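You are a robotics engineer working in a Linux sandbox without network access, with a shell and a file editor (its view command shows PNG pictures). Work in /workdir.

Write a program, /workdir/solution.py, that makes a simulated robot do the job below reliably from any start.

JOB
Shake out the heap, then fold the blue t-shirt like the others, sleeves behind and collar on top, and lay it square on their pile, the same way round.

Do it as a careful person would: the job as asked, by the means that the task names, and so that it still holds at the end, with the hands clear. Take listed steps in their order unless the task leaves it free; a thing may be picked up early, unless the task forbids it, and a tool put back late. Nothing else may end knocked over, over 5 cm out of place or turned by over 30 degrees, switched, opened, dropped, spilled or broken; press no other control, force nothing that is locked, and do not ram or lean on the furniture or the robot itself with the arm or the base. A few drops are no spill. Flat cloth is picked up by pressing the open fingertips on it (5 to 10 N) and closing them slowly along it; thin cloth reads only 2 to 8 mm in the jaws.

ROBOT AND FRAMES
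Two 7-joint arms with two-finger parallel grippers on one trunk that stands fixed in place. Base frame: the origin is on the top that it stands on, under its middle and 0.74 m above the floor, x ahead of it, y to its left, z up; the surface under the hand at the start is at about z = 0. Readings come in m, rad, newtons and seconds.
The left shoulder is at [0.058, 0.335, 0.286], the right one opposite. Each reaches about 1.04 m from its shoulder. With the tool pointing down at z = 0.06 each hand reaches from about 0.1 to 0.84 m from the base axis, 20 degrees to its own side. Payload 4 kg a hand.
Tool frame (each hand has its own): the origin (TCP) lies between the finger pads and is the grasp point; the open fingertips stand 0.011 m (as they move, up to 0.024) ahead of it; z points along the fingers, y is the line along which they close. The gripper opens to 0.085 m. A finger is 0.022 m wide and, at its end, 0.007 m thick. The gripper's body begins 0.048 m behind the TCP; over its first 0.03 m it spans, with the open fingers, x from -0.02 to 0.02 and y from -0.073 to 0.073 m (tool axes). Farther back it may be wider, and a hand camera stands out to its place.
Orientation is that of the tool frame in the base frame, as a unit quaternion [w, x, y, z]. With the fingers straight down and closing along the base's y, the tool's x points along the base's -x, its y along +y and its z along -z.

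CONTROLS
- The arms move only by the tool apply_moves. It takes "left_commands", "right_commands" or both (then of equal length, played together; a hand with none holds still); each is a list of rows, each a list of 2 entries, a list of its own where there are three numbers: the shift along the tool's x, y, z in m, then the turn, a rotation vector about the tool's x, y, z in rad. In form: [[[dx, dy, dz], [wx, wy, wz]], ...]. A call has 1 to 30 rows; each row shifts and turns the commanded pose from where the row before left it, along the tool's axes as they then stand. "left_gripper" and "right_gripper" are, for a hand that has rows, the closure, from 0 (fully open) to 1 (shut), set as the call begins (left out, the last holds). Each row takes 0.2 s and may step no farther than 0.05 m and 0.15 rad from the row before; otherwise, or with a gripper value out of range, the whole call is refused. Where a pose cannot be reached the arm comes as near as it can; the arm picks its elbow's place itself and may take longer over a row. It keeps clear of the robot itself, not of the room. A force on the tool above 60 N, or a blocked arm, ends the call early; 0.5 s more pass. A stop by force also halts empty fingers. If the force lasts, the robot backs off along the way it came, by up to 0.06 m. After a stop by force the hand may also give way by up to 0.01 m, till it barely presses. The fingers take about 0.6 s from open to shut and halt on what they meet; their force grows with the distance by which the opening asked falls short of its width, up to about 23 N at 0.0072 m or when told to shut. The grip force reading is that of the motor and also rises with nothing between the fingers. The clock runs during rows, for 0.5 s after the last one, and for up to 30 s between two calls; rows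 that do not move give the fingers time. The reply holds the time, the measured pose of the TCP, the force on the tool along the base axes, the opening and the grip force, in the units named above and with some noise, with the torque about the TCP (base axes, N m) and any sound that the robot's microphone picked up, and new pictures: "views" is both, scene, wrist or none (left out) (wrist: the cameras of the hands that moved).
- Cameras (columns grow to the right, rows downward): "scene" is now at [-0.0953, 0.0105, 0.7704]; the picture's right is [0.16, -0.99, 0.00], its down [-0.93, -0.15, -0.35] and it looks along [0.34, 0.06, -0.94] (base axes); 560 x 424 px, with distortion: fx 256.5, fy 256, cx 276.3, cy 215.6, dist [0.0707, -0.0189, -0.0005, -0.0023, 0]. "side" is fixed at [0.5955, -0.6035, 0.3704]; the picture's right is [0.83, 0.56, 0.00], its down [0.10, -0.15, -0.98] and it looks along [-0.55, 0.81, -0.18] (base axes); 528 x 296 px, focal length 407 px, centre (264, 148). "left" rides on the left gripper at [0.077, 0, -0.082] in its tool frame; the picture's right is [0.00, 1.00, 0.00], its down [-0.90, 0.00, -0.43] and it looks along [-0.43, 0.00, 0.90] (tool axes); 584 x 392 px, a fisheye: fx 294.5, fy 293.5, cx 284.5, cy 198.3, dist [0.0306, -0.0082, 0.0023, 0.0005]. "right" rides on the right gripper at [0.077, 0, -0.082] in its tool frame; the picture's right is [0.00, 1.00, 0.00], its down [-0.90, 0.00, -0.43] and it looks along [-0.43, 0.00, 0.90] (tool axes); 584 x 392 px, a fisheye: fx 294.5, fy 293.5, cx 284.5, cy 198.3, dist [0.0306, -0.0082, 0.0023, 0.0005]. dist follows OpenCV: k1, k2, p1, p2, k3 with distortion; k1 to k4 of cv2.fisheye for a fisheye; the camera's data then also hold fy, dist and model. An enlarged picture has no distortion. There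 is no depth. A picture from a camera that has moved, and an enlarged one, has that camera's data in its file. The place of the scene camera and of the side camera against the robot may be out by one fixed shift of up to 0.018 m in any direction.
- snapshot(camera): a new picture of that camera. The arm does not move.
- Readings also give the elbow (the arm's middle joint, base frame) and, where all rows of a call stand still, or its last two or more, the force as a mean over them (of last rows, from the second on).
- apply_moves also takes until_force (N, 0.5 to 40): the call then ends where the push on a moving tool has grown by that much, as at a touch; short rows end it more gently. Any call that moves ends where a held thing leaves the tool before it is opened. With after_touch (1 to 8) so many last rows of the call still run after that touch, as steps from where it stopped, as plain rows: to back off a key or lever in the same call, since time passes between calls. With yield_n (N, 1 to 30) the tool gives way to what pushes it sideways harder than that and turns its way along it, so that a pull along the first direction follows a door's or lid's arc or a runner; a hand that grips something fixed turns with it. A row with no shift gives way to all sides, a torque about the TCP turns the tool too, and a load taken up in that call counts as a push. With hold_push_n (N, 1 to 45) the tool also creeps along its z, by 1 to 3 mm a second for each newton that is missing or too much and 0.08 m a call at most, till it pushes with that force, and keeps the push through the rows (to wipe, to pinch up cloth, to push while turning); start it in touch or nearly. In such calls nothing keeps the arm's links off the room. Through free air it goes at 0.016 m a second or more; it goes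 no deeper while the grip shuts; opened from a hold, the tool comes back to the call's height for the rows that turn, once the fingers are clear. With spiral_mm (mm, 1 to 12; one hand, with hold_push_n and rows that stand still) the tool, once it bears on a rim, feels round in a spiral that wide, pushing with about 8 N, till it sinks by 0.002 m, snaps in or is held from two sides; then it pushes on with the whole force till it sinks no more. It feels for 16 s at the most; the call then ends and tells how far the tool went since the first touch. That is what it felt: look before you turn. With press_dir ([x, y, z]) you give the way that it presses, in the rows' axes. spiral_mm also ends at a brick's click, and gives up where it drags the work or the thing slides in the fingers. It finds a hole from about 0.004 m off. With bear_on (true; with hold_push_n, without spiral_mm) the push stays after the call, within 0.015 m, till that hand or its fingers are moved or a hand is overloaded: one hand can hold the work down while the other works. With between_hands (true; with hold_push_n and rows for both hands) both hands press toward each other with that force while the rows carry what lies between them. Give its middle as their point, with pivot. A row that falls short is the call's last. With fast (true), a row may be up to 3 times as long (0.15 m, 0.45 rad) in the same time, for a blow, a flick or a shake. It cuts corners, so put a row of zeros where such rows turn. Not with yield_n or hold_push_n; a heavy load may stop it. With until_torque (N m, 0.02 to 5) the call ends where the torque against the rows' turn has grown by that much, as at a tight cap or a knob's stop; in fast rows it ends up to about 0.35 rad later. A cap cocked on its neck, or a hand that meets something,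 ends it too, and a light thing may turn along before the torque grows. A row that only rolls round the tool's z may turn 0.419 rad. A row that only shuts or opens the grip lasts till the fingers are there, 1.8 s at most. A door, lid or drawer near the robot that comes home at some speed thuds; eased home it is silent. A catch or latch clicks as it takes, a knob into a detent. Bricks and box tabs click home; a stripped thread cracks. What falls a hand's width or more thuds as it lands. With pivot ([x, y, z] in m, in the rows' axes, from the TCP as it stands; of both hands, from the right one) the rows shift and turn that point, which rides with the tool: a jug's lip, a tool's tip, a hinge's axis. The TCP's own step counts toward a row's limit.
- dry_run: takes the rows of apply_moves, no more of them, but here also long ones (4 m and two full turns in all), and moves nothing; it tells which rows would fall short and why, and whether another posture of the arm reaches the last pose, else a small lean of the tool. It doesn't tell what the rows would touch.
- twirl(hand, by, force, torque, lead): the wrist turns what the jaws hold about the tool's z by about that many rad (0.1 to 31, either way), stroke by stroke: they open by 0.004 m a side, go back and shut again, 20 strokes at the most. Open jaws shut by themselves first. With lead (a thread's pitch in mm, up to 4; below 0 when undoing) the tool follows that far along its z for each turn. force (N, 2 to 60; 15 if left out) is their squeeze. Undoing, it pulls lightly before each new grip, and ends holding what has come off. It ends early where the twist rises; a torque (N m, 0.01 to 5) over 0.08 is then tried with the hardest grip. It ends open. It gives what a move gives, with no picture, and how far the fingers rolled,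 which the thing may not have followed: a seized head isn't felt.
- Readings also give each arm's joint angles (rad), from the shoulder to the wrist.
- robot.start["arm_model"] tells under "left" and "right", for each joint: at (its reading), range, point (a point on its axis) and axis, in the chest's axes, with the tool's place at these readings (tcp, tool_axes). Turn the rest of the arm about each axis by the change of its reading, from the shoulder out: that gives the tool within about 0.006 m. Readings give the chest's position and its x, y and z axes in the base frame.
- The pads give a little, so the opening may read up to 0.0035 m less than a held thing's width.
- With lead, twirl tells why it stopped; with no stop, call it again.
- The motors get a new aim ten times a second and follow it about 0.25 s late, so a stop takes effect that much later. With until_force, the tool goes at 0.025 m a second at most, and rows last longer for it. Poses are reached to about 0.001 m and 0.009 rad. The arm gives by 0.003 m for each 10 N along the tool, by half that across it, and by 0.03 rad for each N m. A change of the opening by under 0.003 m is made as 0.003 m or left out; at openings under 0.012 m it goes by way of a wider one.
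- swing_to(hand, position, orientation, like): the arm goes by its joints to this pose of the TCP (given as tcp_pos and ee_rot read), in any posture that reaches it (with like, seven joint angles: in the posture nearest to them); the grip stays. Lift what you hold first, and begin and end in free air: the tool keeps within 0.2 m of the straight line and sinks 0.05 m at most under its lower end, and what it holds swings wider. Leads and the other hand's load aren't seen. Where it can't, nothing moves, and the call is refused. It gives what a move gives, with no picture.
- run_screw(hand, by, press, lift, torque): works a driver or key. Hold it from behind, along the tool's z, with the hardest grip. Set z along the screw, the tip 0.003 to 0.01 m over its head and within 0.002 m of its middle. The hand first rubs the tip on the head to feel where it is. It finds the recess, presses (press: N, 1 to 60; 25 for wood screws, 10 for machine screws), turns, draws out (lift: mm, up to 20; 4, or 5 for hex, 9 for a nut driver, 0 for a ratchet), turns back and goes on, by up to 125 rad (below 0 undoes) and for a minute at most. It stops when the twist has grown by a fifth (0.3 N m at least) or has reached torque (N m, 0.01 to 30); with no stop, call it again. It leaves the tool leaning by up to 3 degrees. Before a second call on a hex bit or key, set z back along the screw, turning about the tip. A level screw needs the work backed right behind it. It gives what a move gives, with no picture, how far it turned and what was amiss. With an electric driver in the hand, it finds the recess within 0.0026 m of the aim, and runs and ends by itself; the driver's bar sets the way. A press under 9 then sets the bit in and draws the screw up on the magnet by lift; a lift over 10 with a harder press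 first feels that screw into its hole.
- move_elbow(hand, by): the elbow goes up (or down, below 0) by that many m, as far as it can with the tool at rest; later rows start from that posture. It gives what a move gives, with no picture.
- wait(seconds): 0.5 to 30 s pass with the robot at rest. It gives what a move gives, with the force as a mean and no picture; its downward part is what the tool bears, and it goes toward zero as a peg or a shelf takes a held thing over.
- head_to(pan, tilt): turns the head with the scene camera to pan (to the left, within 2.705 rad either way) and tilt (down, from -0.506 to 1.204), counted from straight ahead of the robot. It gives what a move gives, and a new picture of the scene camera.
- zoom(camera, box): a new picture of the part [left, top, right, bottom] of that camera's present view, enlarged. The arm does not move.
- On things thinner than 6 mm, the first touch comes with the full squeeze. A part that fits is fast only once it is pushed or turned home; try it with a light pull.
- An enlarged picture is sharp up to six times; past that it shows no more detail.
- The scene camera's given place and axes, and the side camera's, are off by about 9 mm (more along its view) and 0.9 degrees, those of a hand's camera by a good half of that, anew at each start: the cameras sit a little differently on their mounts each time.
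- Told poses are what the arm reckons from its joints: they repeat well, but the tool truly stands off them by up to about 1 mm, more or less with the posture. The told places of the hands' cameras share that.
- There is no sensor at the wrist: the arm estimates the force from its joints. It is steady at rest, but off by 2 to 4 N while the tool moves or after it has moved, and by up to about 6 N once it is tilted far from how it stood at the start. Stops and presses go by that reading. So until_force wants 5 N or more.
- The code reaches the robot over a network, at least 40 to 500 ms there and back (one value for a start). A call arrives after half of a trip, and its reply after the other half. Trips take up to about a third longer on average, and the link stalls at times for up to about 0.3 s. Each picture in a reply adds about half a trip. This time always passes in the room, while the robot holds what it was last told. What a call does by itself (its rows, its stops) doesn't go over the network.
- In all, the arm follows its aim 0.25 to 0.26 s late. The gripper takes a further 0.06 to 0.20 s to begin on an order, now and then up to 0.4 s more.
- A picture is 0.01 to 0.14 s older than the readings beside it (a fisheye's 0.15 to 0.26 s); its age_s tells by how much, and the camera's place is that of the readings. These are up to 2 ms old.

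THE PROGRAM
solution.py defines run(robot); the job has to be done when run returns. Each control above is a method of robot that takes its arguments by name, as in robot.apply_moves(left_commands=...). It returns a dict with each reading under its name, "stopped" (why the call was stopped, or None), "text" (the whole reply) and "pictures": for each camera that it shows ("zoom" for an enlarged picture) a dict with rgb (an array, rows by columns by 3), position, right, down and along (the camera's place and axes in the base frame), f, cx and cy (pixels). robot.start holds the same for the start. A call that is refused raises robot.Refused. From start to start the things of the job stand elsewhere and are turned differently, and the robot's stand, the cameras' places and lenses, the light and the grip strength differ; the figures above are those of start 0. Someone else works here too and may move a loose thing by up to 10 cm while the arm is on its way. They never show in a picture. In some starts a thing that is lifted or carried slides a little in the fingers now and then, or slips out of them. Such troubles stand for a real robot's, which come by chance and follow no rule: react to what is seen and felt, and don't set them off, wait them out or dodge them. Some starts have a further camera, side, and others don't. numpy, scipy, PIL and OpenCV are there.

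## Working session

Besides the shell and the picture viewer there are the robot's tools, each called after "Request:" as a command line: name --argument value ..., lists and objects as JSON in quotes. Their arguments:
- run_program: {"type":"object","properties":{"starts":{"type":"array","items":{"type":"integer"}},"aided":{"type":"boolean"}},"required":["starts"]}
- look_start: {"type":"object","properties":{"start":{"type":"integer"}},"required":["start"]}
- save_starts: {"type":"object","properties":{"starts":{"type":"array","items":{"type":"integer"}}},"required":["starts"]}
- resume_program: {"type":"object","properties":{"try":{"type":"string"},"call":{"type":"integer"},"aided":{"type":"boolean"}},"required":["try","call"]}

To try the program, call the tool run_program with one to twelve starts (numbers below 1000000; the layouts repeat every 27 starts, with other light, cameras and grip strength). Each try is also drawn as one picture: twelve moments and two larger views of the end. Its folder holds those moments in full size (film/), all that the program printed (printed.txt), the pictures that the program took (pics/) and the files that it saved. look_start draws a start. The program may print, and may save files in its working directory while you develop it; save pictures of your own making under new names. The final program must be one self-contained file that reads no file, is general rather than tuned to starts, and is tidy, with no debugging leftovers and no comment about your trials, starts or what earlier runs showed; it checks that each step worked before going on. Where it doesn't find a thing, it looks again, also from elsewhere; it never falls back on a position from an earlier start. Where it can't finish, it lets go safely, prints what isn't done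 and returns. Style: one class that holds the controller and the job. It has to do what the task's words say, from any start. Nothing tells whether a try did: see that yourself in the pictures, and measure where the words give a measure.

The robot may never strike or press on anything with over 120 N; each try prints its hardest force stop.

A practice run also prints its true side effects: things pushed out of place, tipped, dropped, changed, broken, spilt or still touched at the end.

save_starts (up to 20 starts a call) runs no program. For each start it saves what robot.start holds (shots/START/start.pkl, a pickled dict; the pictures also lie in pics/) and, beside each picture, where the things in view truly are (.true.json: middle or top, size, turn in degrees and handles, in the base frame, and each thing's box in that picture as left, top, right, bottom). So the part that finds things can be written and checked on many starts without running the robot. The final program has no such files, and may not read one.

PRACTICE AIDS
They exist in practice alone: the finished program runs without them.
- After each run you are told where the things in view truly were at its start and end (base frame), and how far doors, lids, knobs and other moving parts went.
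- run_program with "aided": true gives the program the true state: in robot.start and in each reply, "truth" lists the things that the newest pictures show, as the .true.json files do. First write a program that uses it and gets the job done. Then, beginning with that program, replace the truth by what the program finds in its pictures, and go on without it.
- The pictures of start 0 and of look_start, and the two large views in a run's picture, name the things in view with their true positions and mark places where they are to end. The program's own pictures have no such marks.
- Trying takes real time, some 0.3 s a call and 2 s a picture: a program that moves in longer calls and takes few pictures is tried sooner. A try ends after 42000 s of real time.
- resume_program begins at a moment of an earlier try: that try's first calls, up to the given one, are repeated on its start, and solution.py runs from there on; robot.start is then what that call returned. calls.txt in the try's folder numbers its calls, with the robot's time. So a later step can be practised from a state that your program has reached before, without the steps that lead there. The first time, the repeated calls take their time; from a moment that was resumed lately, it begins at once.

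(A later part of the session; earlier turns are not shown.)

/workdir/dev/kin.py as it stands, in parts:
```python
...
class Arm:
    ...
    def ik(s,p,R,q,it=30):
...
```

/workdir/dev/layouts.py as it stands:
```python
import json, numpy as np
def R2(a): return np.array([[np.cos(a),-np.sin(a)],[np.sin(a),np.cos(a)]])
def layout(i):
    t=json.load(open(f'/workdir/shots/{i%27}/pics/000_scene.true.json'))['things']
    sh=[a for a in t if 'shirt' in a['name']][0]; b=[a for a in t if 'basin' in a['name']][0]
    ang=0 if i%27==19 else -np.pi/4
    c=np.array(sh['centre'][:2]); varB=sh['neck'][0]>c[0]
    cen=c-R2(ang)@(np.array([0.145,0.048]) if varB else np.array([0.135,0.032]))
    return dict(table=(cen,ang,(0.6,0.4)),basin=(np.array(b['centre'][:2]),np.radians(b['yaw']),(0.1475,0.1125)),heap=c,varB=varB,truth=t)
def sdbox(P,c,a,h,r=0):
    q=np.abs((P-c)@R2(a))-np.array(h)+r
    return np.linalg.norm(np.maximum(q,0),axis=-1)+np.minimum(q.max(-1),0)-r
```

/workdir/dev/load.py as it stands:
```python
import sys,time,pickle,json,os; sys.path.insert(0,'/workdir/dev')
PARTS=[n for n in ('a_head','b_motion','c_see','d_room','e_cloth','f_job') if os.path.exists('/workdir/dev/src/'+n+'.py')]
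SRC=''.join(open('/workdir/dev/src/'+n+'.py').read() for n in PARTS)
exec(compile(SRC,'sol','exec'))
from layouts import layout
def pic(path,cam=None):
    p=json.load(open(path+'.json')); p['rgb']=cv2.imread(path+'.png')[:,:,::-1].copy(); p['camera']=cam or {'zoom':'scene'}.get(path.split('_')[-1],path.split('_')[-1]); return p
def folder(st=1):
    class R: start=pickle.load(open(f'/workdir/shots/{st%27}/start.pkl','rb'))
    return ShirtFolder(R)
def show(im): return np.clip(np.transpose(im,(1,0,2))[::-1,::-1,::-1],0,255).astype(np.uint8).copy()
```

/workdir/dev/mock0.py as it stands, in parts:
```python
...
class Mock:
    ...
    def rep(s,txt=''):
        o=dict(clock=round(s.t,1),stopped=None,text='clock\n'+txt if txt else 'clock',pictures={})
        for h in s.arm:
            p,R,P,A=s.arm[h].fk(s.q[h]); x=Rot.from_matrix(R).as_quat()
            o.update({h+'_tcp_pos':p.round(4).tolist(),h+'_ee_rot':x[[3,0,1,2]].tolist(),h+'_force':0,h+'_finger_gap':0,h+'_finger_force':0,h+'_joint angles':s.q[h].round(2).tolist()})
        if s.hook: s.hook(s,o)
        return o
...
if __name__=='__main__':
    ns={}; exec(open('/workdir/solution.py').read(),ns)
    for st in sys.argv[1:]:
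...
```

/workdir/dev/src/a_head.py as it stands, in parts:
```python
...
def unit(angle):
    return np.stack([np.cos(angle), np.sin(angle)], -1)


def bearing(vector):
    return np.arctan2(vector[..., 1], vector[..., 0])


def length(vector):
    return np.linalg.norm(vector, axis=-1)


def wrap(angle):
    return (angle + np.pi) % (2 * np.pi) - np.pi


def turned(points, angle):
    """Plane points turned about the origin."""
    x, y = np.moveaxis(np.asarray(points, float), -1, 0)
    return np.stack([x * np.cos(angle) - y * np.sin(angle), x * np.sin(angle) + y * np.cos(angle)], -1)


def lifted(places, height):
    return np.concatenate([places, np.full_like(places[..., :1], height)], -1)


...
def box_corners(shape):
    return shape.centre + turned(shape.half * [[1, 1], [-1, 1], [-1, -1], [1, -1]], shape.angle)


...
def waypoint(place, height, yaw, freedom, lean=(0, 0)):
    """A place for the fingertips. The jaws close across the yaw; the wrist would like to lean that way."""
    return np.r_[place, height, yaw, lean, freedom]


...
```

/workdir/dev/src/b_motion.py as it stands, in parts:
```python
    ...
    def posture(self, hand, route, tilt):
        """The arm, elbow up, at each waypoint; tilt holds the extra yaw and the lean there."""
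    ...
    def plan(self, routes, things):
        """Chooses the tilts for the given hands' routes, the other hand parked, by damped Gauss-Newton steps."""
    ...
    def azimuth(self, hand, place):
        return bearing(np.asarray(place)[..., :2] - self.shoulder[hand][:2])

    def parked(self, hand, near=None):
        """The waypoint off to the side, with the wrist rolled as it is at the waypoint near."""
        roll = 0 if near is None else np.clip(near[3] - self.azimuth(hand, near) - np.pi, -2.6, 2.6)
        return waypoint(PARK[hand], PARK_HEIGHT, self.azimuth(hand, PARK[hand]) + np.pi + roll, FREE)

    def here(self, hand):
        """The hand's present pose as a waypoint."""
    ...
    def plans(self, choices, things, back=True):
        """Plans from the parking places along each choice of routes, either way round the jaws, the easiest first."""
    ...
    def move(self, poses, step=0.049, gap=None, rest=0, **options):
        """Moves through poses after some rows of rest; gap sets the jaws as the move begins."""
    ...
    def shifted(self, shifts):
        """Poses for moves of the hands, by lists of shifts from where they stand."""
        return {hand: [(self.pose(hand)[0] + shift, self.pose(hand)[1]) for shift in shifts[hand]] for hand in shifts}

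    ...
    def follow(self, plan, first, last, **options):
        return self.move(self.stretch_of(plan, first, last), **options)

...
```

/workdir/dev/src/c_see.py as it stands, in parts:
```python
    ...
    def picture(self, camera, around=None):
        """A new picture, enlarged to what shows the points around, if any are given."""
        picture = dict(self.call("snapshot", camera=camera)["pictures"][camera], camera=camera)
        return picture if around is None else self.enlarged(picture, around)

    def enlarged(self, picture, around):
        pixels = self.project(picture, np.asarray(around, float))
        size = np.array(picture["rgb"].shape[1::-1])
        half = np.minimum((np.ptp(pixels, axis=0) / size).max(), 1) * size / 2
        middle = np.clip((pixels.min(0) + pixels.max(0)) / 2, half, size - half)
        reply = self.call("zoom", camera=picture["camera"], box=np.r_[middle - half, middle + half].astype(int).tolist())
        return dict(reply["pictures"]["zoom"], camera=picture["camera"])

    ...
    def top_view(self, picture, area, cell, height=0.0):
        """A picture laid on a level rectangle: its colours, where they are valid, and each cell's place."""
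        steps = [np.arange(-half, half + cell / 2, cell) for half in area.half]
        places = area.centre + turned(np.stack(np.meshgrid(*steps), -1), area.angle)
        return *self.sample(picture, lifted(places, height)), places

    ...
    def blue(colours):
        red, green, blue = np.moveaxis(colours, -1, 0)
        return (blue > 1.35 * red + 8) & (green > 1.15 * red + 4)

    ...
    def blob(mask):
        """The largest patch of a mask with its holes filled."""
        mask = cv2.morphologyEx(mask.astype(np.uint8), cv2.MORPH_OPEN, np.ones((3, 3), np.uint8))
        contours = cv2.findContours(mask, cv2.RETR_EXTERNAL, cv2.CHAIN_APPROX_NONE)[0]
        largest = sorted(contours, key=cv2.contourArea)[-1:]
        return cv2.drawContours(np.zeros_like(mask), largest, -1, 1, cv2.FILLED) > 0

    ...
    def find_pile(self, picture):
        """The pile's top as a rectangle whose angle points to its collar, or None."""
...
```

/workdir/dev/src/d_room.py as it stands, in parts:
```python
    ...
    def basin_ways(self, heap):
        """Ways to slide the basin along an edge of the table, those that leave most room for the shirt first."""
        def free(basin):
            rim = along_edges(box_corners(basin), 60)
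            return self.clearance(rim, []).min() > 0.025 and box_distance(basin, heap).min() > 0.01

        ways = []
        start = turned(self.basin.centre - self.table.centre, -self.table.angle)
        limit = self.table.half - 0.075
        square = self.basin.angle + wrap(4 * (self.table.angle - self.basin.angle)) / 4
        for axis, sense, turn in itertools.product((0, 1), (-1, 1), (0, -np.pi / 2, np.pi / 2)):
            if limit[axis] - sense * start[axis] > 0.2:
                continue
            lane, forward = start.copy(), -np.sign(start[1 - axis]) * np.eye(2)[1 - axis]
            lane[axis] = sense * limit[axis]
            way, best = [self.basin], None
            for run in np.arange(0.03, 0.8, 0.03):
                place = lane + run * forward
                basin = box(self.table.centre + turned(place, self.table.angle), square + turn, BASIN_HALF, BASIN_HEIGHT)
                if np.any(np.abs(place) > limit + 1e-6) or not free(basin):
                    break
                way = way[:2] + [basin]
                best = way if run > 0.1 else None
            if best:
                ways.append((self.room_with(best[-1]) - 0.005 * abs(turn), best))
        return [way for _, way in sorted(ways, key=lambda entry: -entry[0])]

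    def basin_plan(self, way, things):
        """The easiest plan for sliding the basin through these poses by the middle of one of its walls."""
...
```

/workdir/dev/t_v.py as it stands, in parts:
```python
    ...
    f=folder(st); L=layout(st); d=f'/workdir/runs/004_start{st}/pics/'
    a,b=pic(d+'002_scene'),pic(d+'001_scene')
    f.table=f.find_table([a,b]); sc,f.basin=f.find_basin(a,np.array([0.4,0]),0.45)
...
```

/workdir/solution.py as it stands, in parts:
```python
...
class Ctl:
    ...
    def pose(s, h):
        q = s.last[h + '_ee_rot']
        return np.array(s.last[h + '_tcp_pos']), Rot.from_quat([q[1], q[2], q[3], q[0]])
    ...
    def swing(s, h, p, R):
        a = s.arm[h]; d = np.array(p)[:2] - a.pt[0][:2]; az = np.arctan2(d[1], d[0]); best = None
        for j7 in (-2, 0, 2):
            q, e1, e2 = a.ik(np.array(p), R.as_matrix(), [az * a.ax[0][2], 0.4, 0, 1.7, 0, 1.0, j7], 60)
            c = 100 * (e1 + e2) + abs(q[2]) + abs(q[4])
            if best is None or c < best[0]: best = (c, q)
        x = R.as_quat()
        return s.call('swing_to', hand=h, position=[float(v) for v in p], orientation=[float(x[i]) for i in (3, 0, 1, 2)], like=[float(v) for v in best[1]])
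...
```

View /workdir/pics/t.png

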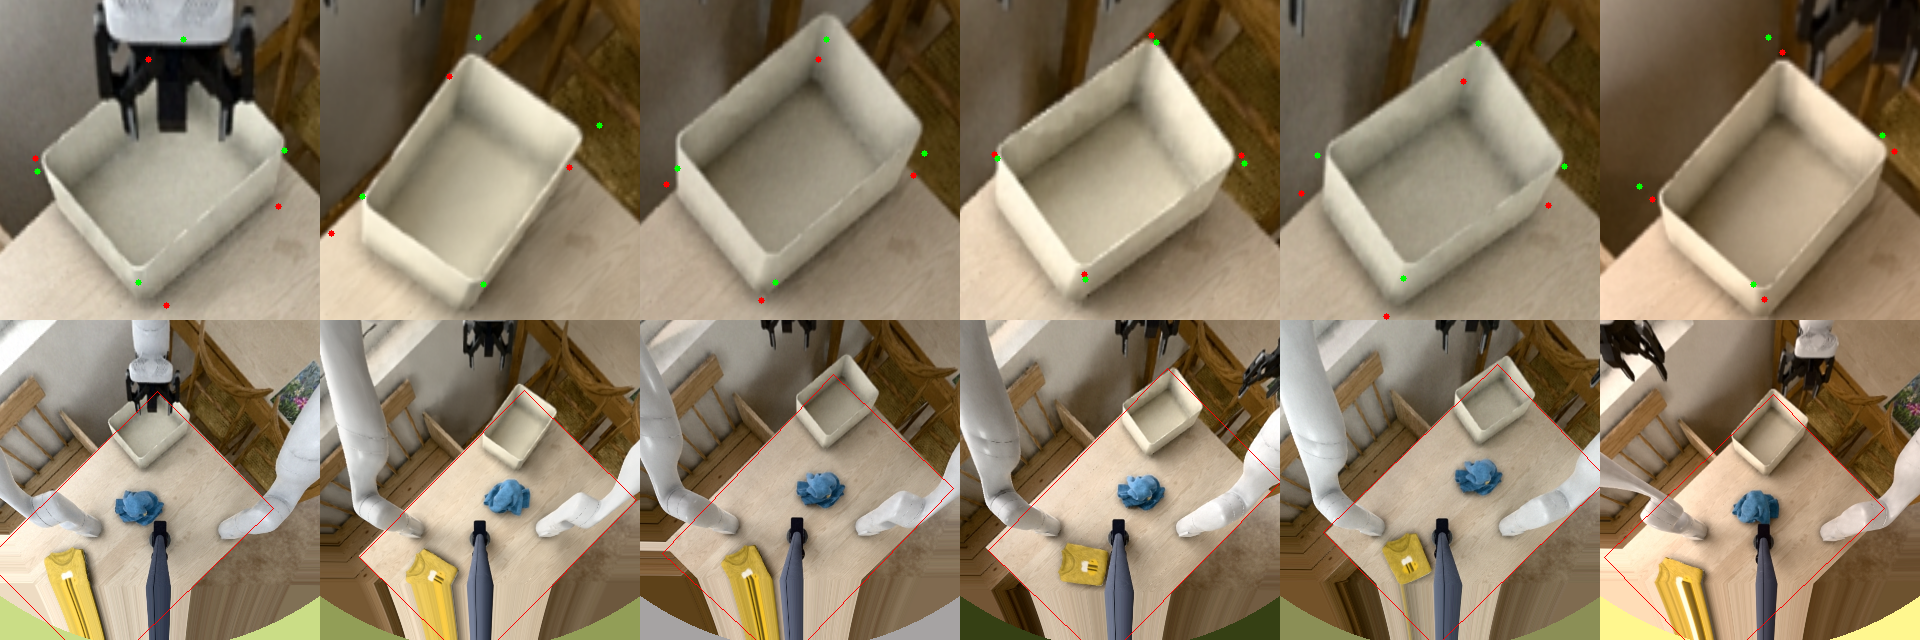

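```bash
cd /workdir/dev/src; cat > e_cloth.py <<'E'

    # ---- Routes for the cloth ----

    def round_the_shoulder(self, hand, start, goal, outside):
        """Places on the way from start to goal round an arm's own column, on its inner or its outer side."""
        column = self.shoulder[hand][:2]
        first, last = self.azimuth(hand, start), self.azimuth(hand, goal)
        last += 2 * np.pi * SIDE[hand] * (1 if outside else -1) * ((last * SIDE[hand] < 0) == outside)
        shares = np.linspace(0, 1, int(abs(last - first) / 0.6) + 3)[1:-1]
        angles = first + shares * (last - first)
        radii = length(start - column) + shares * (length(goal - column) - length(start - column))
        inward = np.maximum(-SIDE[hand] * np.sin(angles), 1e-3)
        radii = np.minimum(np.maximum(radii, 0.27 if outside else 0.18), 0.18 / inward + np.maximum(np.cos(angles) - 0.3, 0))
        return column + radii[:, None] * unit(angles), shares

    def pile_routes(self, packet):
        """Routes that take the packet by the middle of its fold and trail it over the pile, collar side up."""
        towards_collar, size = unit(self.pile.angle), 2 * packet.half[0]
        grip = packet.centre - (packet.half[0] - self.PACKET_INSET) * unit(packet.angle)
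        yaw, hang = packet.angle + np.pi / 2, size + PILE_HEIGHT + 0.02
        end = self.pile.centre - (size / 2 - self.PACKET_TAKE) * towards_collar
        begin = end + (size + 0.005) * towards_collar
        trail = -self.PACKET_LEAN * towards_collar
        choices = []
        for hand, outside, turns in itertools.product(HANDS, (False, True), (-1, 0, 1)):
            if length(end - self.shoulder[hand][:2]) > 0.55:
                continue
            places, shares = self.round_the_shoulder(hand, packet.centre, begin, outside)
            turn = wrap(self.pile.angle - packet.angle - np.pi) + 2 * np.pi * turns
            if abs(turn + self.azimuth(hand, grip) - np.unwrap(self.azimuth(hand, np.vstack([grip, places, begin, end])))[-1]) > 4.8:
                continue
            route = [waypoint(grip, 0.12, yaw, CARRY), waypoint(grip, 0.05, yaw, PINCH), waypoint(grip, 0.012, yaw, PINCH),
                     waypoint((grip + packet.centre) / 2, size / 2, yaw, CARRY), waypoint(packet.centre, hang + 0.02, yaw, CARRY),
                     *(waypoint(place, hang + 0.03, yaw + share * turn, FREE[:1] + CARRY[1:]) for place, share in zip(places, shares)),
                     waypoint(begin, hang, yaw + turn, PLACE, trail / 2),
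                     waypoint(begin - 0.03 * towards_collar, hang - 0.05, yaw + turn, PLACE, trail / 2),
                     waypoint(end + 0.02 * towards_collar, PILE_HEIGHT + 0.035, yaw + turn, PLACE, trail),
                     waypoint(end, PILE_HEIGHT + 0.022, yaw + turn, PLACE, trail),
                     waypoint(end - 0.045 * towards_collar, PILE_HEIGHT + 0.035, yaw + turn, PLACE, trail),
                     waypoint(end - 0.045 * towards_collar, 0.2, yaw + turn, FREE)]
            choices.append({hand: route})
        return choices

    PACKET_INSET, PACKET_TAKE, PACKET_LEAN = 0.02, 0.02, 0.55
E
cd ..; cat > t_pile.py <<'E'
from load import *
from kin import Arm
piles={0:(-0.156,0.427,14),2:(-0.12,0.454,40),3:(-0.17,0.233,60),5:(-0.187,0.243,29),6:(-0.262,0.166,42),7:(-0.113,0.171,22),9:(-0.131,0.165,80),13:(-0.251,0.255,25),16:(-0.189,0.276,52),19:(-0.229,0.112,113),24:(-0.096,0.179,24),25:(-0.171,0.402,73),100:(-0.2,0.33,10),101:(-0.2,0.33,100)}
def simulate(f,plan):
    worst=0
    for h,a in plan.arms.items():
        A=Arm(f.state,h); q,_,_=A.ik(a.tcp[0],a.axes[0],a.joints[0]); Q=[]
        for i in range(1,len(a.tcp)):
            R0,R1=Rotation.from_matrix(a.axes[i-1]),Rotation.from_matrix(a.axes[i])
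            for s in np.linspace(0,1,6)[1:]:
                q,e1,e2=A.ik(a.tcp[i-1]+s*(a.tcp[i]-a.tcp[i-1]),(R0*Rotation.from_rotvec(s*(R0.inv()*R1).as_rotvec())).as_matrix(),q); worst=max(worst,e1,e2*0.2); Q.append(q)
    return round(worst,3),np.abs(Q).max(0).round(1)
if __name__=='__main__':
  for st,(x,y,a) in piles.items():
    f=folder(st); f.pile=box((x,y),np.radians(a),(0.106,0.09),0.035)
    for pa in (0,2.5):
        packet=box((0.38,-0.05),pa,(0.107,0.09)); t0=time.time()
        ch=f.pile_routes(packet); ps=f.plans(ch,[],back=False); b=ps[0]; arm=b.arms[b.hands[0]]
        i=b.keys[-3]
        print(st,'%.1fs'%(time.time()-t0),[round(float(p.cost)) for p in ps[:4]],b.hands,'j1 end %.2f'%arm.joints[i,0],'lean',turned(-arm.axes[i,:2,2],-f.pile.angle-np.pi).round(2),'dyaw %.2f'%wrap(2*(b.yaw[b.hands[0]][-3]-f.pile.angle-np.pi/2)),*simulate(f,b))
E
OMP_NUM_THREADS=1 python3 t_pile.py
```

```text
0 1.0s [3, 6, 20, 23] ('left',) j1 end -2.97 lean [ 0.44 -0.11] dyaw -0.00 0.0 [2.7 0.9 1.4 2.3 0.9 1.6 1.4]
0 1.2s [3, 3, 20, 22] ('left',) j1 end -2.97 lean [ 0.44 -0.11] dyaw -0.00 0.0 [2.9 1.1 1.2 2.2 0.8 1.5 2.6]
2 0.5s [8, 26] ('left',) j1 end -2.97 lean [ 0.26 -0.19] dyaw 0.00 0.0 [2.6 0.9 1.4 2.3 0.9 1.6 1.1]
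2 1.0s [8, 10, 27, 29] ('left',) j1 end -2.97 lean [ 0.26 -0.19] dyaw 0.00 0.0 [2.7 1.1 1.1 2.3 0.8 1.5 2.6]
3 0.7s [1, 4, 111, 181] ('left',) j1 end 2.42 lean [ 0.49 -0.  ] dyaw 0.00 0.0 [1.1 0.9 2.8 2.3 0.9 1.6 1.7]
3 0.7s [1, 1, 111, 177] ('left',) j1 end 2.42 lean [ 0.49 -0.  ] dyaw 0.00 0.0 [1.1 1.1 2.5 2.2 0.8 1.5 2.6]
5 0.4s [1, 3, 60, 64] ('left',) j1 end 2.72 lean [ 0.49 -0.  ] dyaw 0.00 0.0 [1.1 0.9 2.7 2.3 0.9 1.6 1.8]
5 0.4s [1, 1, 60, 62] ('left',) j1 end 2.72 lean [ 0.49 -0.  ] dyaw 0.00 0.0 [2.2 1.1 2.4 2.2 0.8 1.6 2.6]
6 0.7s [1, 3, 298, 311] ('left',) j1 end 2.56 lean [ 0.49 -0.  ] dyaw 0.00 0.0 [1.1 1.1 2.7 2.3 0.9 1.7 1.7]
6 0.7s [1, 1, 298, 309] ('left',) j1 end 2.56 lean [ 0.49 -0.  ] dyaw -0.00 0.0 [2.2 1.2 2.4 2.2 0.8 1.8 2.6]
7 2.0s [1, 3, 11, 103] ('left',) j1 end 2.58 lean [ 0.49 -0.  ] dyaw 0.00 0.0 [1.1 0.9 2.4 2.3 0.9 1.6 2.4]
7 1.1s [1, 1, 10, 106] ('left',) j1 end 2.58 lean [ 0.49 -0.  ] dyaw 0.00 0.0 [2.  1.3 2.4 2.2 1.  1.9 2.6]
9 2.7s [6, 9, 18, 21] ('left',) j1 end 2.26 lean [ 0.4  -0.23] dyaw -0.00 0.0 [1.1 0.9 2.7 2.3 0.9 1.6 1.5]
9 2.7s [6, 7, 18, 25] ('left',) j1 end 2.26 lean [ 0.4  -0.23] dyaw -0.00 0.0 [1.1 1.1 2.5 2.2 0.8 1.5 2.6]
13 0.4s [1, 3, 55, 58] ('left',) j1 end 2.82 lean [ 0.49 -0.  ] dyaw 0.00 0.0 [1.1 1.  2.8 2.3 0.9 1.6 1.7]
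13 0.4s [1, 1, 55, 55] ('left',) j1 end 2.82 lean [ 0.49 -0.  ] dyaw 0.00 0.0 [2.5 1.1 2.4 2.2 0.8 1.6 2.6]
16 0.9s [1, 4, 69, 83] ('left',) j1 end 2.58 lean [0.49 0.  ] dyaw -0.00 0.0 [1.1 0.9 2.9 2.3 0.9 1.6 1.6]
16 0.8s [1, 2, 69, 80] ('left',) j1 end 2.58 lean [0.49 0.  ] dyaw 0.00 0.0 [1.1 1.1 2.6 2.2 0.8 1.5 2.6]
19 1.9s [14, 16, 32, 1158] ('right',) j1 end 2.31 lean [ 0.34 -0.06] dyaw 0.00 0.0 [1.1 1.5 1.2 2.3 1.6 1.8 1.1]
19 2.8s [15, 22, 32, 61] ('right',) j1 end 2.31 lean [ 0.34 -0.05] dyaw -0.00 0.0 [1.1 0.9 2.1 2.3 1.3 1.4 2.6]
24 1.7s [1, 3, 11, 96] ('left',) j1 end 2.56 lean [ 0.49 -0.  ] dyaw 0.00 0.0 [1.1 0.9 2.4 2.3 0.9 1.6 2.4]
24 1.0s [1, 1, 10, 132] ('left',) j1 end 2.56 lean [ 0.49 -0.  ] dyaw 0.00 0.0 [1.9 1.3 2.4 2.2 1.  1.9 2.6]
25 0.3s [14, 31] ('left',) j1 end 2.63 lean [0.5 0. ] dyaw 0.00 0.0 [1.1 0.9 3.  2.4 0.9 1.6 1.4]
25 0.6s [14, 14, 31, 57] ('left',) j1 end 2.63 lean [0.5 0. ] dyaw 0.00 0.0 [1.1 1.1 2.9 2.4 0.8 1.5 2.6]
100 0.5s [4, 6, 13, 15] ('left',) j1 end 2.97 lean [0.48 0.13] dyaw 0.00 0.0 [1.1 0.9 2.7 2.3 0.9 1.6 2. ]
100 0.5s [4, 4, 13, 13] ('left',) j1 end 2.97 lean [0.48 0.13] dyaw 0.00 0.0 [2.5 1.1 2.4 2.2 0.8 1.5 2.6]
101 0.3s [4, 55] ('left',) j1 end 2.29 lean [ 0.49 -0.  ] dyaw -0.00 0.0 [1.1 0.9 3.  2.3 0.9 1.6 1.4]
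101 0.8s [4, 6, 55, 301] ('left',) j1 end 2.29 lean [ 0.49 -0.  ] dyaw -0.00 0.0 [1.1 1.1 2.8 2.3 0.8 1.5 2.6]
```

```bash
cd /workdir/dev; ls src; python3 - <<'E'
s=open('src/e_cloth.py').read()
s=s.replace('''        for hand, outside, turns in itertools.product(HANDS, (False, True), (-1, 0, 1)):
            if length(end - self.shoulder[hand][:2]) > 0.55:
                continue
''','''        hand = min(HANDS, key=lambda hand: length(self.pile.centre - self.shoulder[hand][:2]))
        for outside, turns in itertools.product((False, True), (-1, 0, 1)):
''')
open('src/e_cloth.py','w').write(s)
s=open('src/d_room.py').read()
s=s.replace("for run in np.arange(0.03, 0.8, 0.03):","for run in np.arange(0.03, 0.62, 0.03):")
open('src/d_room.py','w').write(s)
E
OMP_NUM_THREADS=1 python3 t_pile.py | grep -E '^(19|9|25) '
```

```text
a_head.py
b_motion.py
c_see.py
d_room.py
e_cloth.py
9 1.6s [6, 9, 516, 1011] ('left',) j1 end 2.26 lean [ 0.4  -0.23] dyaw -0.00 0.0 [1.1 0.9 2.7 2.3 0.9 1.6 1.5]
9 1.9s [6, 7, 516, 1007] ('left',) j1 end 2.26 lean [ 0.4  -0.23] dyaw -0.00 0.0 [1.1 1.1 2.5 2.2 0.8 1.5 2.6]
19 0.7s [32, 1158] ('left',) j1 end 2.25 lean [ 0.11 -0.13] dyaw 0.01 0.0 [1.5 0.9 3.  2.3 0.9 1.6 1.9]
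19 1.3s [32, 61, 1158, 2065] ('left',) j1 end 2.25 lean [ 0.11 -0.13] dyaw 0.01 0.0 [1.3 1.1 2.8 2.2 0.9 1.5 2.6]
25 0.6s [14, 31] ('left',) j1 end 2.63 lean [0.5 0. ] dyaw 0.00 0.0 [1.1 0.9 3.  2.4 0.9 1.6 1.4]
25 1.1s [14, 14, 31, 57] ('left',) j1 end 2.63 lean [0.5 0. ] dyaw 0.00 0.0 [1.1 1.1 2.9 2.4 0.8 1.5 2.6]
```

```bash
cd /workdir/dev; cat > dbg.py <<'E'


import os, sys, time, pickle


class Dev(ShirtFolder):
    def __init__(self, robot):
        super().__init__(robot)
        self.st = int(os.environ.get('ST') or os.getcwd().split('start')[-1].split('_')[0])
        self.n, self.t0, self.truth = 0, time.time(), robot.start.get('truth') or []
        self.logf = open(os.environ.get('LOG', 'log.txt'), 'w'); self.shots = []

    def log(self, *a):
        print(*a, file=self.logf, flush=True)

    def thing(self, word):
        return next((t for t in self.truth if word in t['name']), None)

    def call(self, control, **kw):
        t = time.time(); self.n += 1
        try:
            out = super().call(control, **kw)
        except self.robot.Refused as e:
            self.log(self.n, control, 'REFUSED', e); raise
        rows = max([len(v) for k, v in kw.items() if k.endswith('commands')] or [0])
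        who = '<'.join(f.name for f in __import__('traceback').extract_stack()[-2:-6:-1])
        self.log('%d %s[%s] %s clock %s real %.0f/%.0f %s' % (self.n, control, rows or '', who, out.get('clock'), time.time() - t, time.time() - self.t0, 'STOP ' + out['stopped'] if out.get('stopped') else ''))
        if 'left_tcp_pos' in out and control in ('apply_moves', 'swing_to'):
            for h in HANDS:
                if h + '_commands' in kw or kw.get('hand') == h:
                    self.log('    ', h[0], out[h + '_tcp_pos'], 'F', out[h + '_force'], 'gap', out[h + '_finger_gap'], out[h + '_finger_force'], np.round(out[h + '_joint angles'], 2).tolist())
        for l in out['text'].split('\n'):
            if not l.startswith(('clock', 'left_', 'right_', 'chest', 'head pan', 'left joints', 'right joints', 'taken')) and 'cy of its own' not in l and l != out.get('stopped'): self.log('     |', l)
        if control == 'dry_run': self.log('     keys', {k: v for k, v in out.items() if k not in ('text', 'truth', 'pictures')})
        if out.get('truth'):
            self.truth = [t for t in self.truth if t['name'] not in [u['name'] for u in out['truth']]] + out['truth']
            t = self.thing('shirt')
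            line = str((t['own_corners'], t['neck'], t['lies_open'], t['top_z'])) if t else ''
            if line != getattr(self, 'tline', ''): self.log('     T', line)
            self.tline = line
        return out
E
cat > x1.py <<'E'


def run(robot):
    f = Dev(robot); st = f.st
    for hand in HANDS:
        try: f.swing(hand, f.posture(hand, np.array([f.parked(hand, f.here(hand))]), np.zeros((1, 3))))
        except robot.Refused: pass
    f.call('head_to', pan=0.0, tilt=1.05)
    WORK = lifted(np.array([[0.08, 0.3], [0.08, -0.3], [0.5, 0.42], [0.5, -0.42], [0.8, 0]]), 0)
    front = f.picture('scene'); zf = f.enlarged(front, WORK)
    colours, seen, places = f.top_view(zf, box((0.35, 0), 0, (0.35, 0.45)), 0.004, 0.04)
    mask = f.blob(f.blue(colours) & seen); c = places[mask].mean(0); f.log('heap', c)
    routes = {h: [waypoint(c + [0.06, 0.15 * SIDE[h]], 0.21, np.pi, CARRY), waypoint(c + [0.12, 0.17 * SIDE[h]], 0.29, np.pi + 0.92 * np.pi * SIDE[h], CARRY)] for h in HANDS}
    routes = {h: [f.parked(h, r[0]), *r, f.parked(h, r[-1])] for h, r in routes.items()}
    plan = f.plan(routes, []); f.log('view cost', plan.cost)
    for h in HANDS: f.swing(h, plan.arms[h])
    for k in (1, 2):
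        f.follow(plan, k - 1, k); f.call('wait', seconds=0.5)
        for h in HANDS: f.picture(h)
    f.follow(plan, 2, 3)
    f.call('head_to', pan=2.0, tilt=1.2)
    back = f.picture('scene')
    tb, ts = f.thing('basin'), f.thing('shirt')
    ang = 0 if st % 27 == 19 else -np.pi / 4; cs = np.array(ts['centre'][:2])
    f.table = box(cs - turned([0.145, 0.048] if ts['neck'][0] > cs[0] else [0.135, 0.032], ang), ang, (0.6, 0.4))
    f.pile = f.find_pile(back); f.log('pile', f.pile)
    f.enlarged(back, lifted(np.vstack([box_corners(box(f.pile.centre, 0, (0.2, 0.2))), [0.1, 0.15]]), 0))
    f.call('head_to', pan=0.0, tilt=1.05)
    f.basin = home = box(tb['centre'][:2], np.radians(tb['yaw']), BASIN_HALF, BASIN_HEIGHT)
    heap = cs + turned(unit(np.arange(0, 6.28, 0.2)) * [0.078, 0.11], ang + np.pi / 4); hbox = box(cs, ang + np.pi / 4, (0.06, 0.08), 0.115)
    def dry(plan, last):
        rows = {}
        for h, a in plan.arms.items():
            P = [f.pose(h)] + [(a.tcp[i], Rotation.from_matrix(a.axes[i])) for i in range(1, plan.keys[last] + 1)]
            rows[h + '_commands'] = [[R0.inv().apply(p - p0).tolist(), (R0.inv() * R).as_rotvec().tolist()] for (p0, R0), (p, R) in zip(P, P[1:])][:30]
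        try: f.call('dry_run', **rows)
        except robot.Refused: pass
    def slide(way):
        plan = f.basin_plan(way, [hbox]); f.log('basin plan', plan.hands, plan.cost, [(b.centre.round(3), round(b.angle, 2)) for b in way]); h = plan.hands[0]; n = len(plan.keys)
        f.swing(h, plan.arms[h]); dry(plan, n - 1)
        f.follow(plan, 0, 1, gap=0.05); f.call('snapshot', camera=h); f.call('snapshot', camera='scene')
        f.follow(plan, 1, 2, step=0.03)
        f.move({h: []}, rest=1, gap=0)
        f.log('B', f.thing('basin'))
        for k in range(2, n - 3):
            f.follow(plan, k, k + 1, step=0.03, views='scene'); f.log('B', f.thing('basin'))
        f.follow(plan, n - 3, n - 1, gap=0.035, rest=3)
        p = f.picture('scene'); f.enlarged(p, lifted(box_corners(box(way[-1].centre, 0, (0.25, 0.25))), 0.04)); tb = f.thing('basin'); f.log('B', tb)
        f.basin = box(tb['centre'][:2], way[-1].angle + wrap(2 * (np.radians(tb['yaw']) - way[-1].angle)) / 2, BASIN_HALF, BASIN_HEIGHT)
        print('basin err', (f.basin.centre - way[-1].centre).round(3), round(f.basin.angle - way[-1].angle, 2))
    way = next(w for w in f.basin_ways(heap) if (p := f.basin_plan(w, [hbox])) and p.cost < 15)
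    slide(way)
    P = np.array(sorted([p[:2] for p in ts['own_corners'][2:]], key=lambda p: -p[1])); d = (P[0] - P[1]) / length(P[0] - P[1]); P = P + 0.015 * np.array([-d, d])
    plan = f.plans([{h: [waypoint(p, 0.16, bearing(d), CARRY), waypoint(p, 0.004, bearing(d), PINCH)] for h, p in zip(HANDS, P)}], [f.basin], back=False)[0]
    f.log('heap plan', plan.cost)
    f.move({h: [] for h in HANDS}, rest=1, gap=0.035)
    for h in HANDS: f.swing(h, plan.arms[h])
    dry(plan, 2)
    packet = box((0.46, -0.05), st * 1.0, (0.107, 0.09))
    choices = f.pile_routes(packet)
    for ch in choices:
        ch['left'] = ch['left'][4:]
    plan = f.plans(choices, [f.basin], back=False)[0]; n = len(plan.keys); f.log('pile plan', plan.cost)
    f.swing('left', plan.arms['left']); dry(plan, n - 1)
    f.follow(plan, 0, n - 6, gap=0); f.picture('left')
    f.follow(plan, n - 6, n - 3, views='both')
    print('pile miss', (f.pose('left')[0] - plan.arms['left'].tcp[plan.keys[n - 3]]).round(3))
    f.move(f.shifted({'left': [[0, 0, 0.04]]})); p, R = f.pose('left')
    f.move({'left': [(np.r_[f.pile.centre - 0.03 * unit(f.pile.angle), 0.085], R)]})
    f.move(f.shifted({'left': [[0, 0, -0.06]]}), until_force=6, step=0.01)
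    print('touch', f.here('left')[:6].round(3))
    a = plan.arms['left']
    f.move({'left': [(a.tcp[i], Rotation.from_matrix(a.axes[i])) for i in range(plan.keys[n - 5], -1, -1)]})
    slide([f.basin, way[1], home])
    print('real', round(time.time() - f.t0), 'clock', f.state['clock'])
E
cat > build.sh <<'E'
#!/bin/bash
cd /workdir/dev; cat src/[a-f]_*.py > /workdir/solution.py
for n in "$@"; do cat $n >> /workdir/solution.py; done
E
chmod +x build.sh; ./build.sh dbg.py x1.py
cat > mock1.py <<'E'
import pickle, json, sys, os, glob, numpy as np, cv2
from mock0 import *
class M(Mock):
    def __init__(s,st): super().__init__(st); s.st=st%27; s.pan=0
    def head_to(s,pan,tilt): s.pan=pan; return s.rep()
    def dry_run(s,**k): return dict(text='dry')
    def snapshot(s,camera,box=None):
        b=f'/workdir/runs/004_start{s.st}/pics/'+('000_'+camera if camera!='scene' else '001_scene' if s.pan>1 else '002_scene')
        p=json.load(open(b+'.json')); p['rgb']=cv2.imread(b+'.png')[:,:,::-1].copy()
        return dict(text='clock',pictures={camera:p,'zoom':p})
    zoom=snapshot
if __name__=='__main__':
    ns={}; exec(compile(open('/workdir/solution.py').read(),'/workdir/solution.py','exec'),ns)
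    for st in sys.argv[1:]:
        os.environ['ST']=st; os.environ['LOG']='/tmp/mock%s.txt'%st; ns['run'](M(int(st)))
E
OMP_NUM_THREADS=1 python3 mock1.py 0 2 7 9 19 25 6 3; grep -h -E 'SHORT|cost|plan' /tmp/mock{0,2,7,9,19,25,6,3}.txt | cut -c1-150 | head -60
```

```text
basin err [ 0.375 -0.473] -0.05
pile miss [-0.  0.  0.]
touch [-1.750e-01  4.190e-01  4.000e-03  4.965e+00 -4.670e-01  1.600e-02]
basin err [0. 0.] 0.0
real 7 clock 105.0
basin err [ 0.316 -0.447] -0.12
pile miss [-0. -0.  0.]
touch [-1.350e-01  4.350e-01  2.000e-03  5.411e+00 -3.320e-01 -1.800e-02]
basin err [0. 0.] 0.0
real 7 clock 102.4
basin err [0.315 0.449] -0.17
pile miss [-0. -0. -0.]
touch [-0.13   0.164  0.004 -1.178 -0.477 -0.198]
basin err [0. 0.] 0.0
real 6 clock 102.6
basin err [0.328 0.436] -0.16
pile miss [-0.  0. -0.]
touch [-0.129  0.144  0.004 -0.166 -0.327 -0.363]
basin err [0. 0.] 0.0
real 7 clock 107.6
basin err [ 0.24  -0.084] 0.17
pile miss [ 0.  0. -0.]
touch [-0.215  0.088  0.001  0.404 -0.081 -0.153]
basin err [0. 0.] 0.0
real 5 clock 96.0
basin err [0.336 0.47 ] -1.5
pile miss [ 0.  0. -0.]
touch [-1.760e-01  3.850e-01  4.000e-03  5.987e+00 -1.500e-01 -5.030e-01]
basin err [0. 0.] 0.0
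real 4 clock 112.0
basin err [0.321 0.443] 0.17
pile miss [0. 0. 0.]
touch [-0.276  0.154  0.004 -0.846 -0.387 -0.342]
basin err [0. 0.] 0.0
real 5 clock 102.4
basin err [0.298 0.466] 0.16
pile miss [ 0. -0. -0.]
touch [-0.179  0.217  0.004  2.627 -0.254 -0.45 ]
basin err [0. 0.] 0.0
real 5 clock 101.4
view cost 8.932016607482893
basin plan ('left',) 0.0 [(array([0.519, 0.055]), np.float64(-0.84)), (array([0.547, 0.125]), np.float64(-0.79)), (array([0.144, 0.528]), np.float64(-
heap plan 24.552942906199338
pile plan 2.665668629977543
basin plan ('left',) 0.0 [(array([0.519, 0.055]), np.float64(-0.84)), (array([0.547, 0.125]), np.float64(-0.79)), (array([0.519, 0.055]), np.float64(-
view cost 8.883428639706587
basin plan ('left',) 0.0 [(array([0.518, 0.023]), np.float64(-0.91)), (array([0.562, 0.11 ]), np.float64(-0.79)), (array([0.202, 0.47 ]), np.float64(-
heap plan 35.65710665111278
pile plan 8.038486124140768
basin plan ('left',) 0.0 [(array([0.518, 0.023]), np.float64(-0.91)), (array([0.562, 0.11 ]), np.float64(-0.79)), (array([0.518, 0.023]), np.float64(-
view cost 14.649408700274579
basin plan ('right',) 0.0 [(array([ 0.613, -0.278]), np.float64(-0.96)), (array([ 0.659, -0.366]), np.float64(-0.79)), (array([ 0.298, -0.727]), np.fl
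heap plan 3.01463317563749
pile plan 1.1574247152490407
basin plan ('right',) 0.0 [(array([ 0.613, -0.278]), np.float64(-0.96)), (array([ 0.659, -0.366]), np.float64(-0.79)), (array([ 0.613, -0.278]), np.fl
view cost 8.152807733214148
basin plan ('right',) 0.0 [(array([ 0.58 , -0.195]), np.float64(-0.94)), (array([ 0.613, -0.27 ]), np.float64(-0.79)), (array([ 0.252, -0.631]), np.fl
heap plan 1.0738190693204237
pile plan 6.367819594217356
basin plan ('left',) 0.0 [(array([ 0.58 , -0.195]), np.float64(-0.94)), (array([ 0.613, -0.27 ]), np.float64(-0.79)), (array([ 0.58 , -0.195]), np.flo
view cost 6.735973600475256
basin plan ('left',) 0.0 [(array([0.526, 0.241]), np.float64(0.17)), (array([0.496, 0.325]), np.float64(-0.0)), (array([0.286, 0.325]), np.float64(-0.
heap plan 0.12126335540096561
pile plan 32.04988673475369
basin plan ('left',) 0.0 [(array([0.526, 0.241]), np.float64(0.17)), (array([0.496, 0.325]), np.float64(-0.0)), (array([0.526, 0.241]), np.float64(0.1
view cost 7.1723927841491975
basin plan ('right',) 0.0 [(array([ 0.515, -0.023]), np.float64(-0.72)), (array([ 0.561, -0.111]), np.float64(-2.36)), (array([ 0.179, -0.493]), np.fl
heap plan 6.125190758212177
pile plan 13.762479779293507
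basin plan ('right',) 0.0 [(array([ 0.515, -0.023]), np.float64(-3.86)), (array([ 0.561, -0.111]), np.float64(-2.36)), (array([ 0.515, -0.023]), np.fl
view cost 10.806034275539478
basin plan ('right',) 0.0 [(array([ 0.512, -0.25 ]), np.float64(-0.61)), (array([ 0.552, -0.332]), np.float64(-0.79)), (array([ 0.191, -0.693]), np.fl
heap plan 13.367143923516977
pile plan 1.2567516996050245
basin plan ('left',) 0.0 [(array([ 0.512, -0.25 ]), np.float64(-0.61)), (array([ 0.552, -0.332]), np.float64(-0.79)), (array([ 0.512, -0.25 ]), np.flo
view cost 10.490219441126886
basin plan ('right',) 0.0 [(array([ 0.529, -0.187]), np.float64(-0.63)), (array([ 0.592, -0.292]), np.float64(-0.79)), (array([ 0.231, -0.653]), np.fl
heap plan 4.167772027222292
pile plan 1.3170160603238181
basin plan ('left',) 0.0 [(array([ 0.529, -0.187]), np.float64(-0.63)), (array([ 0.592, -0.292]), np.float64(-0.79)), (array([ 0.529, -0.187]), np.flo
```

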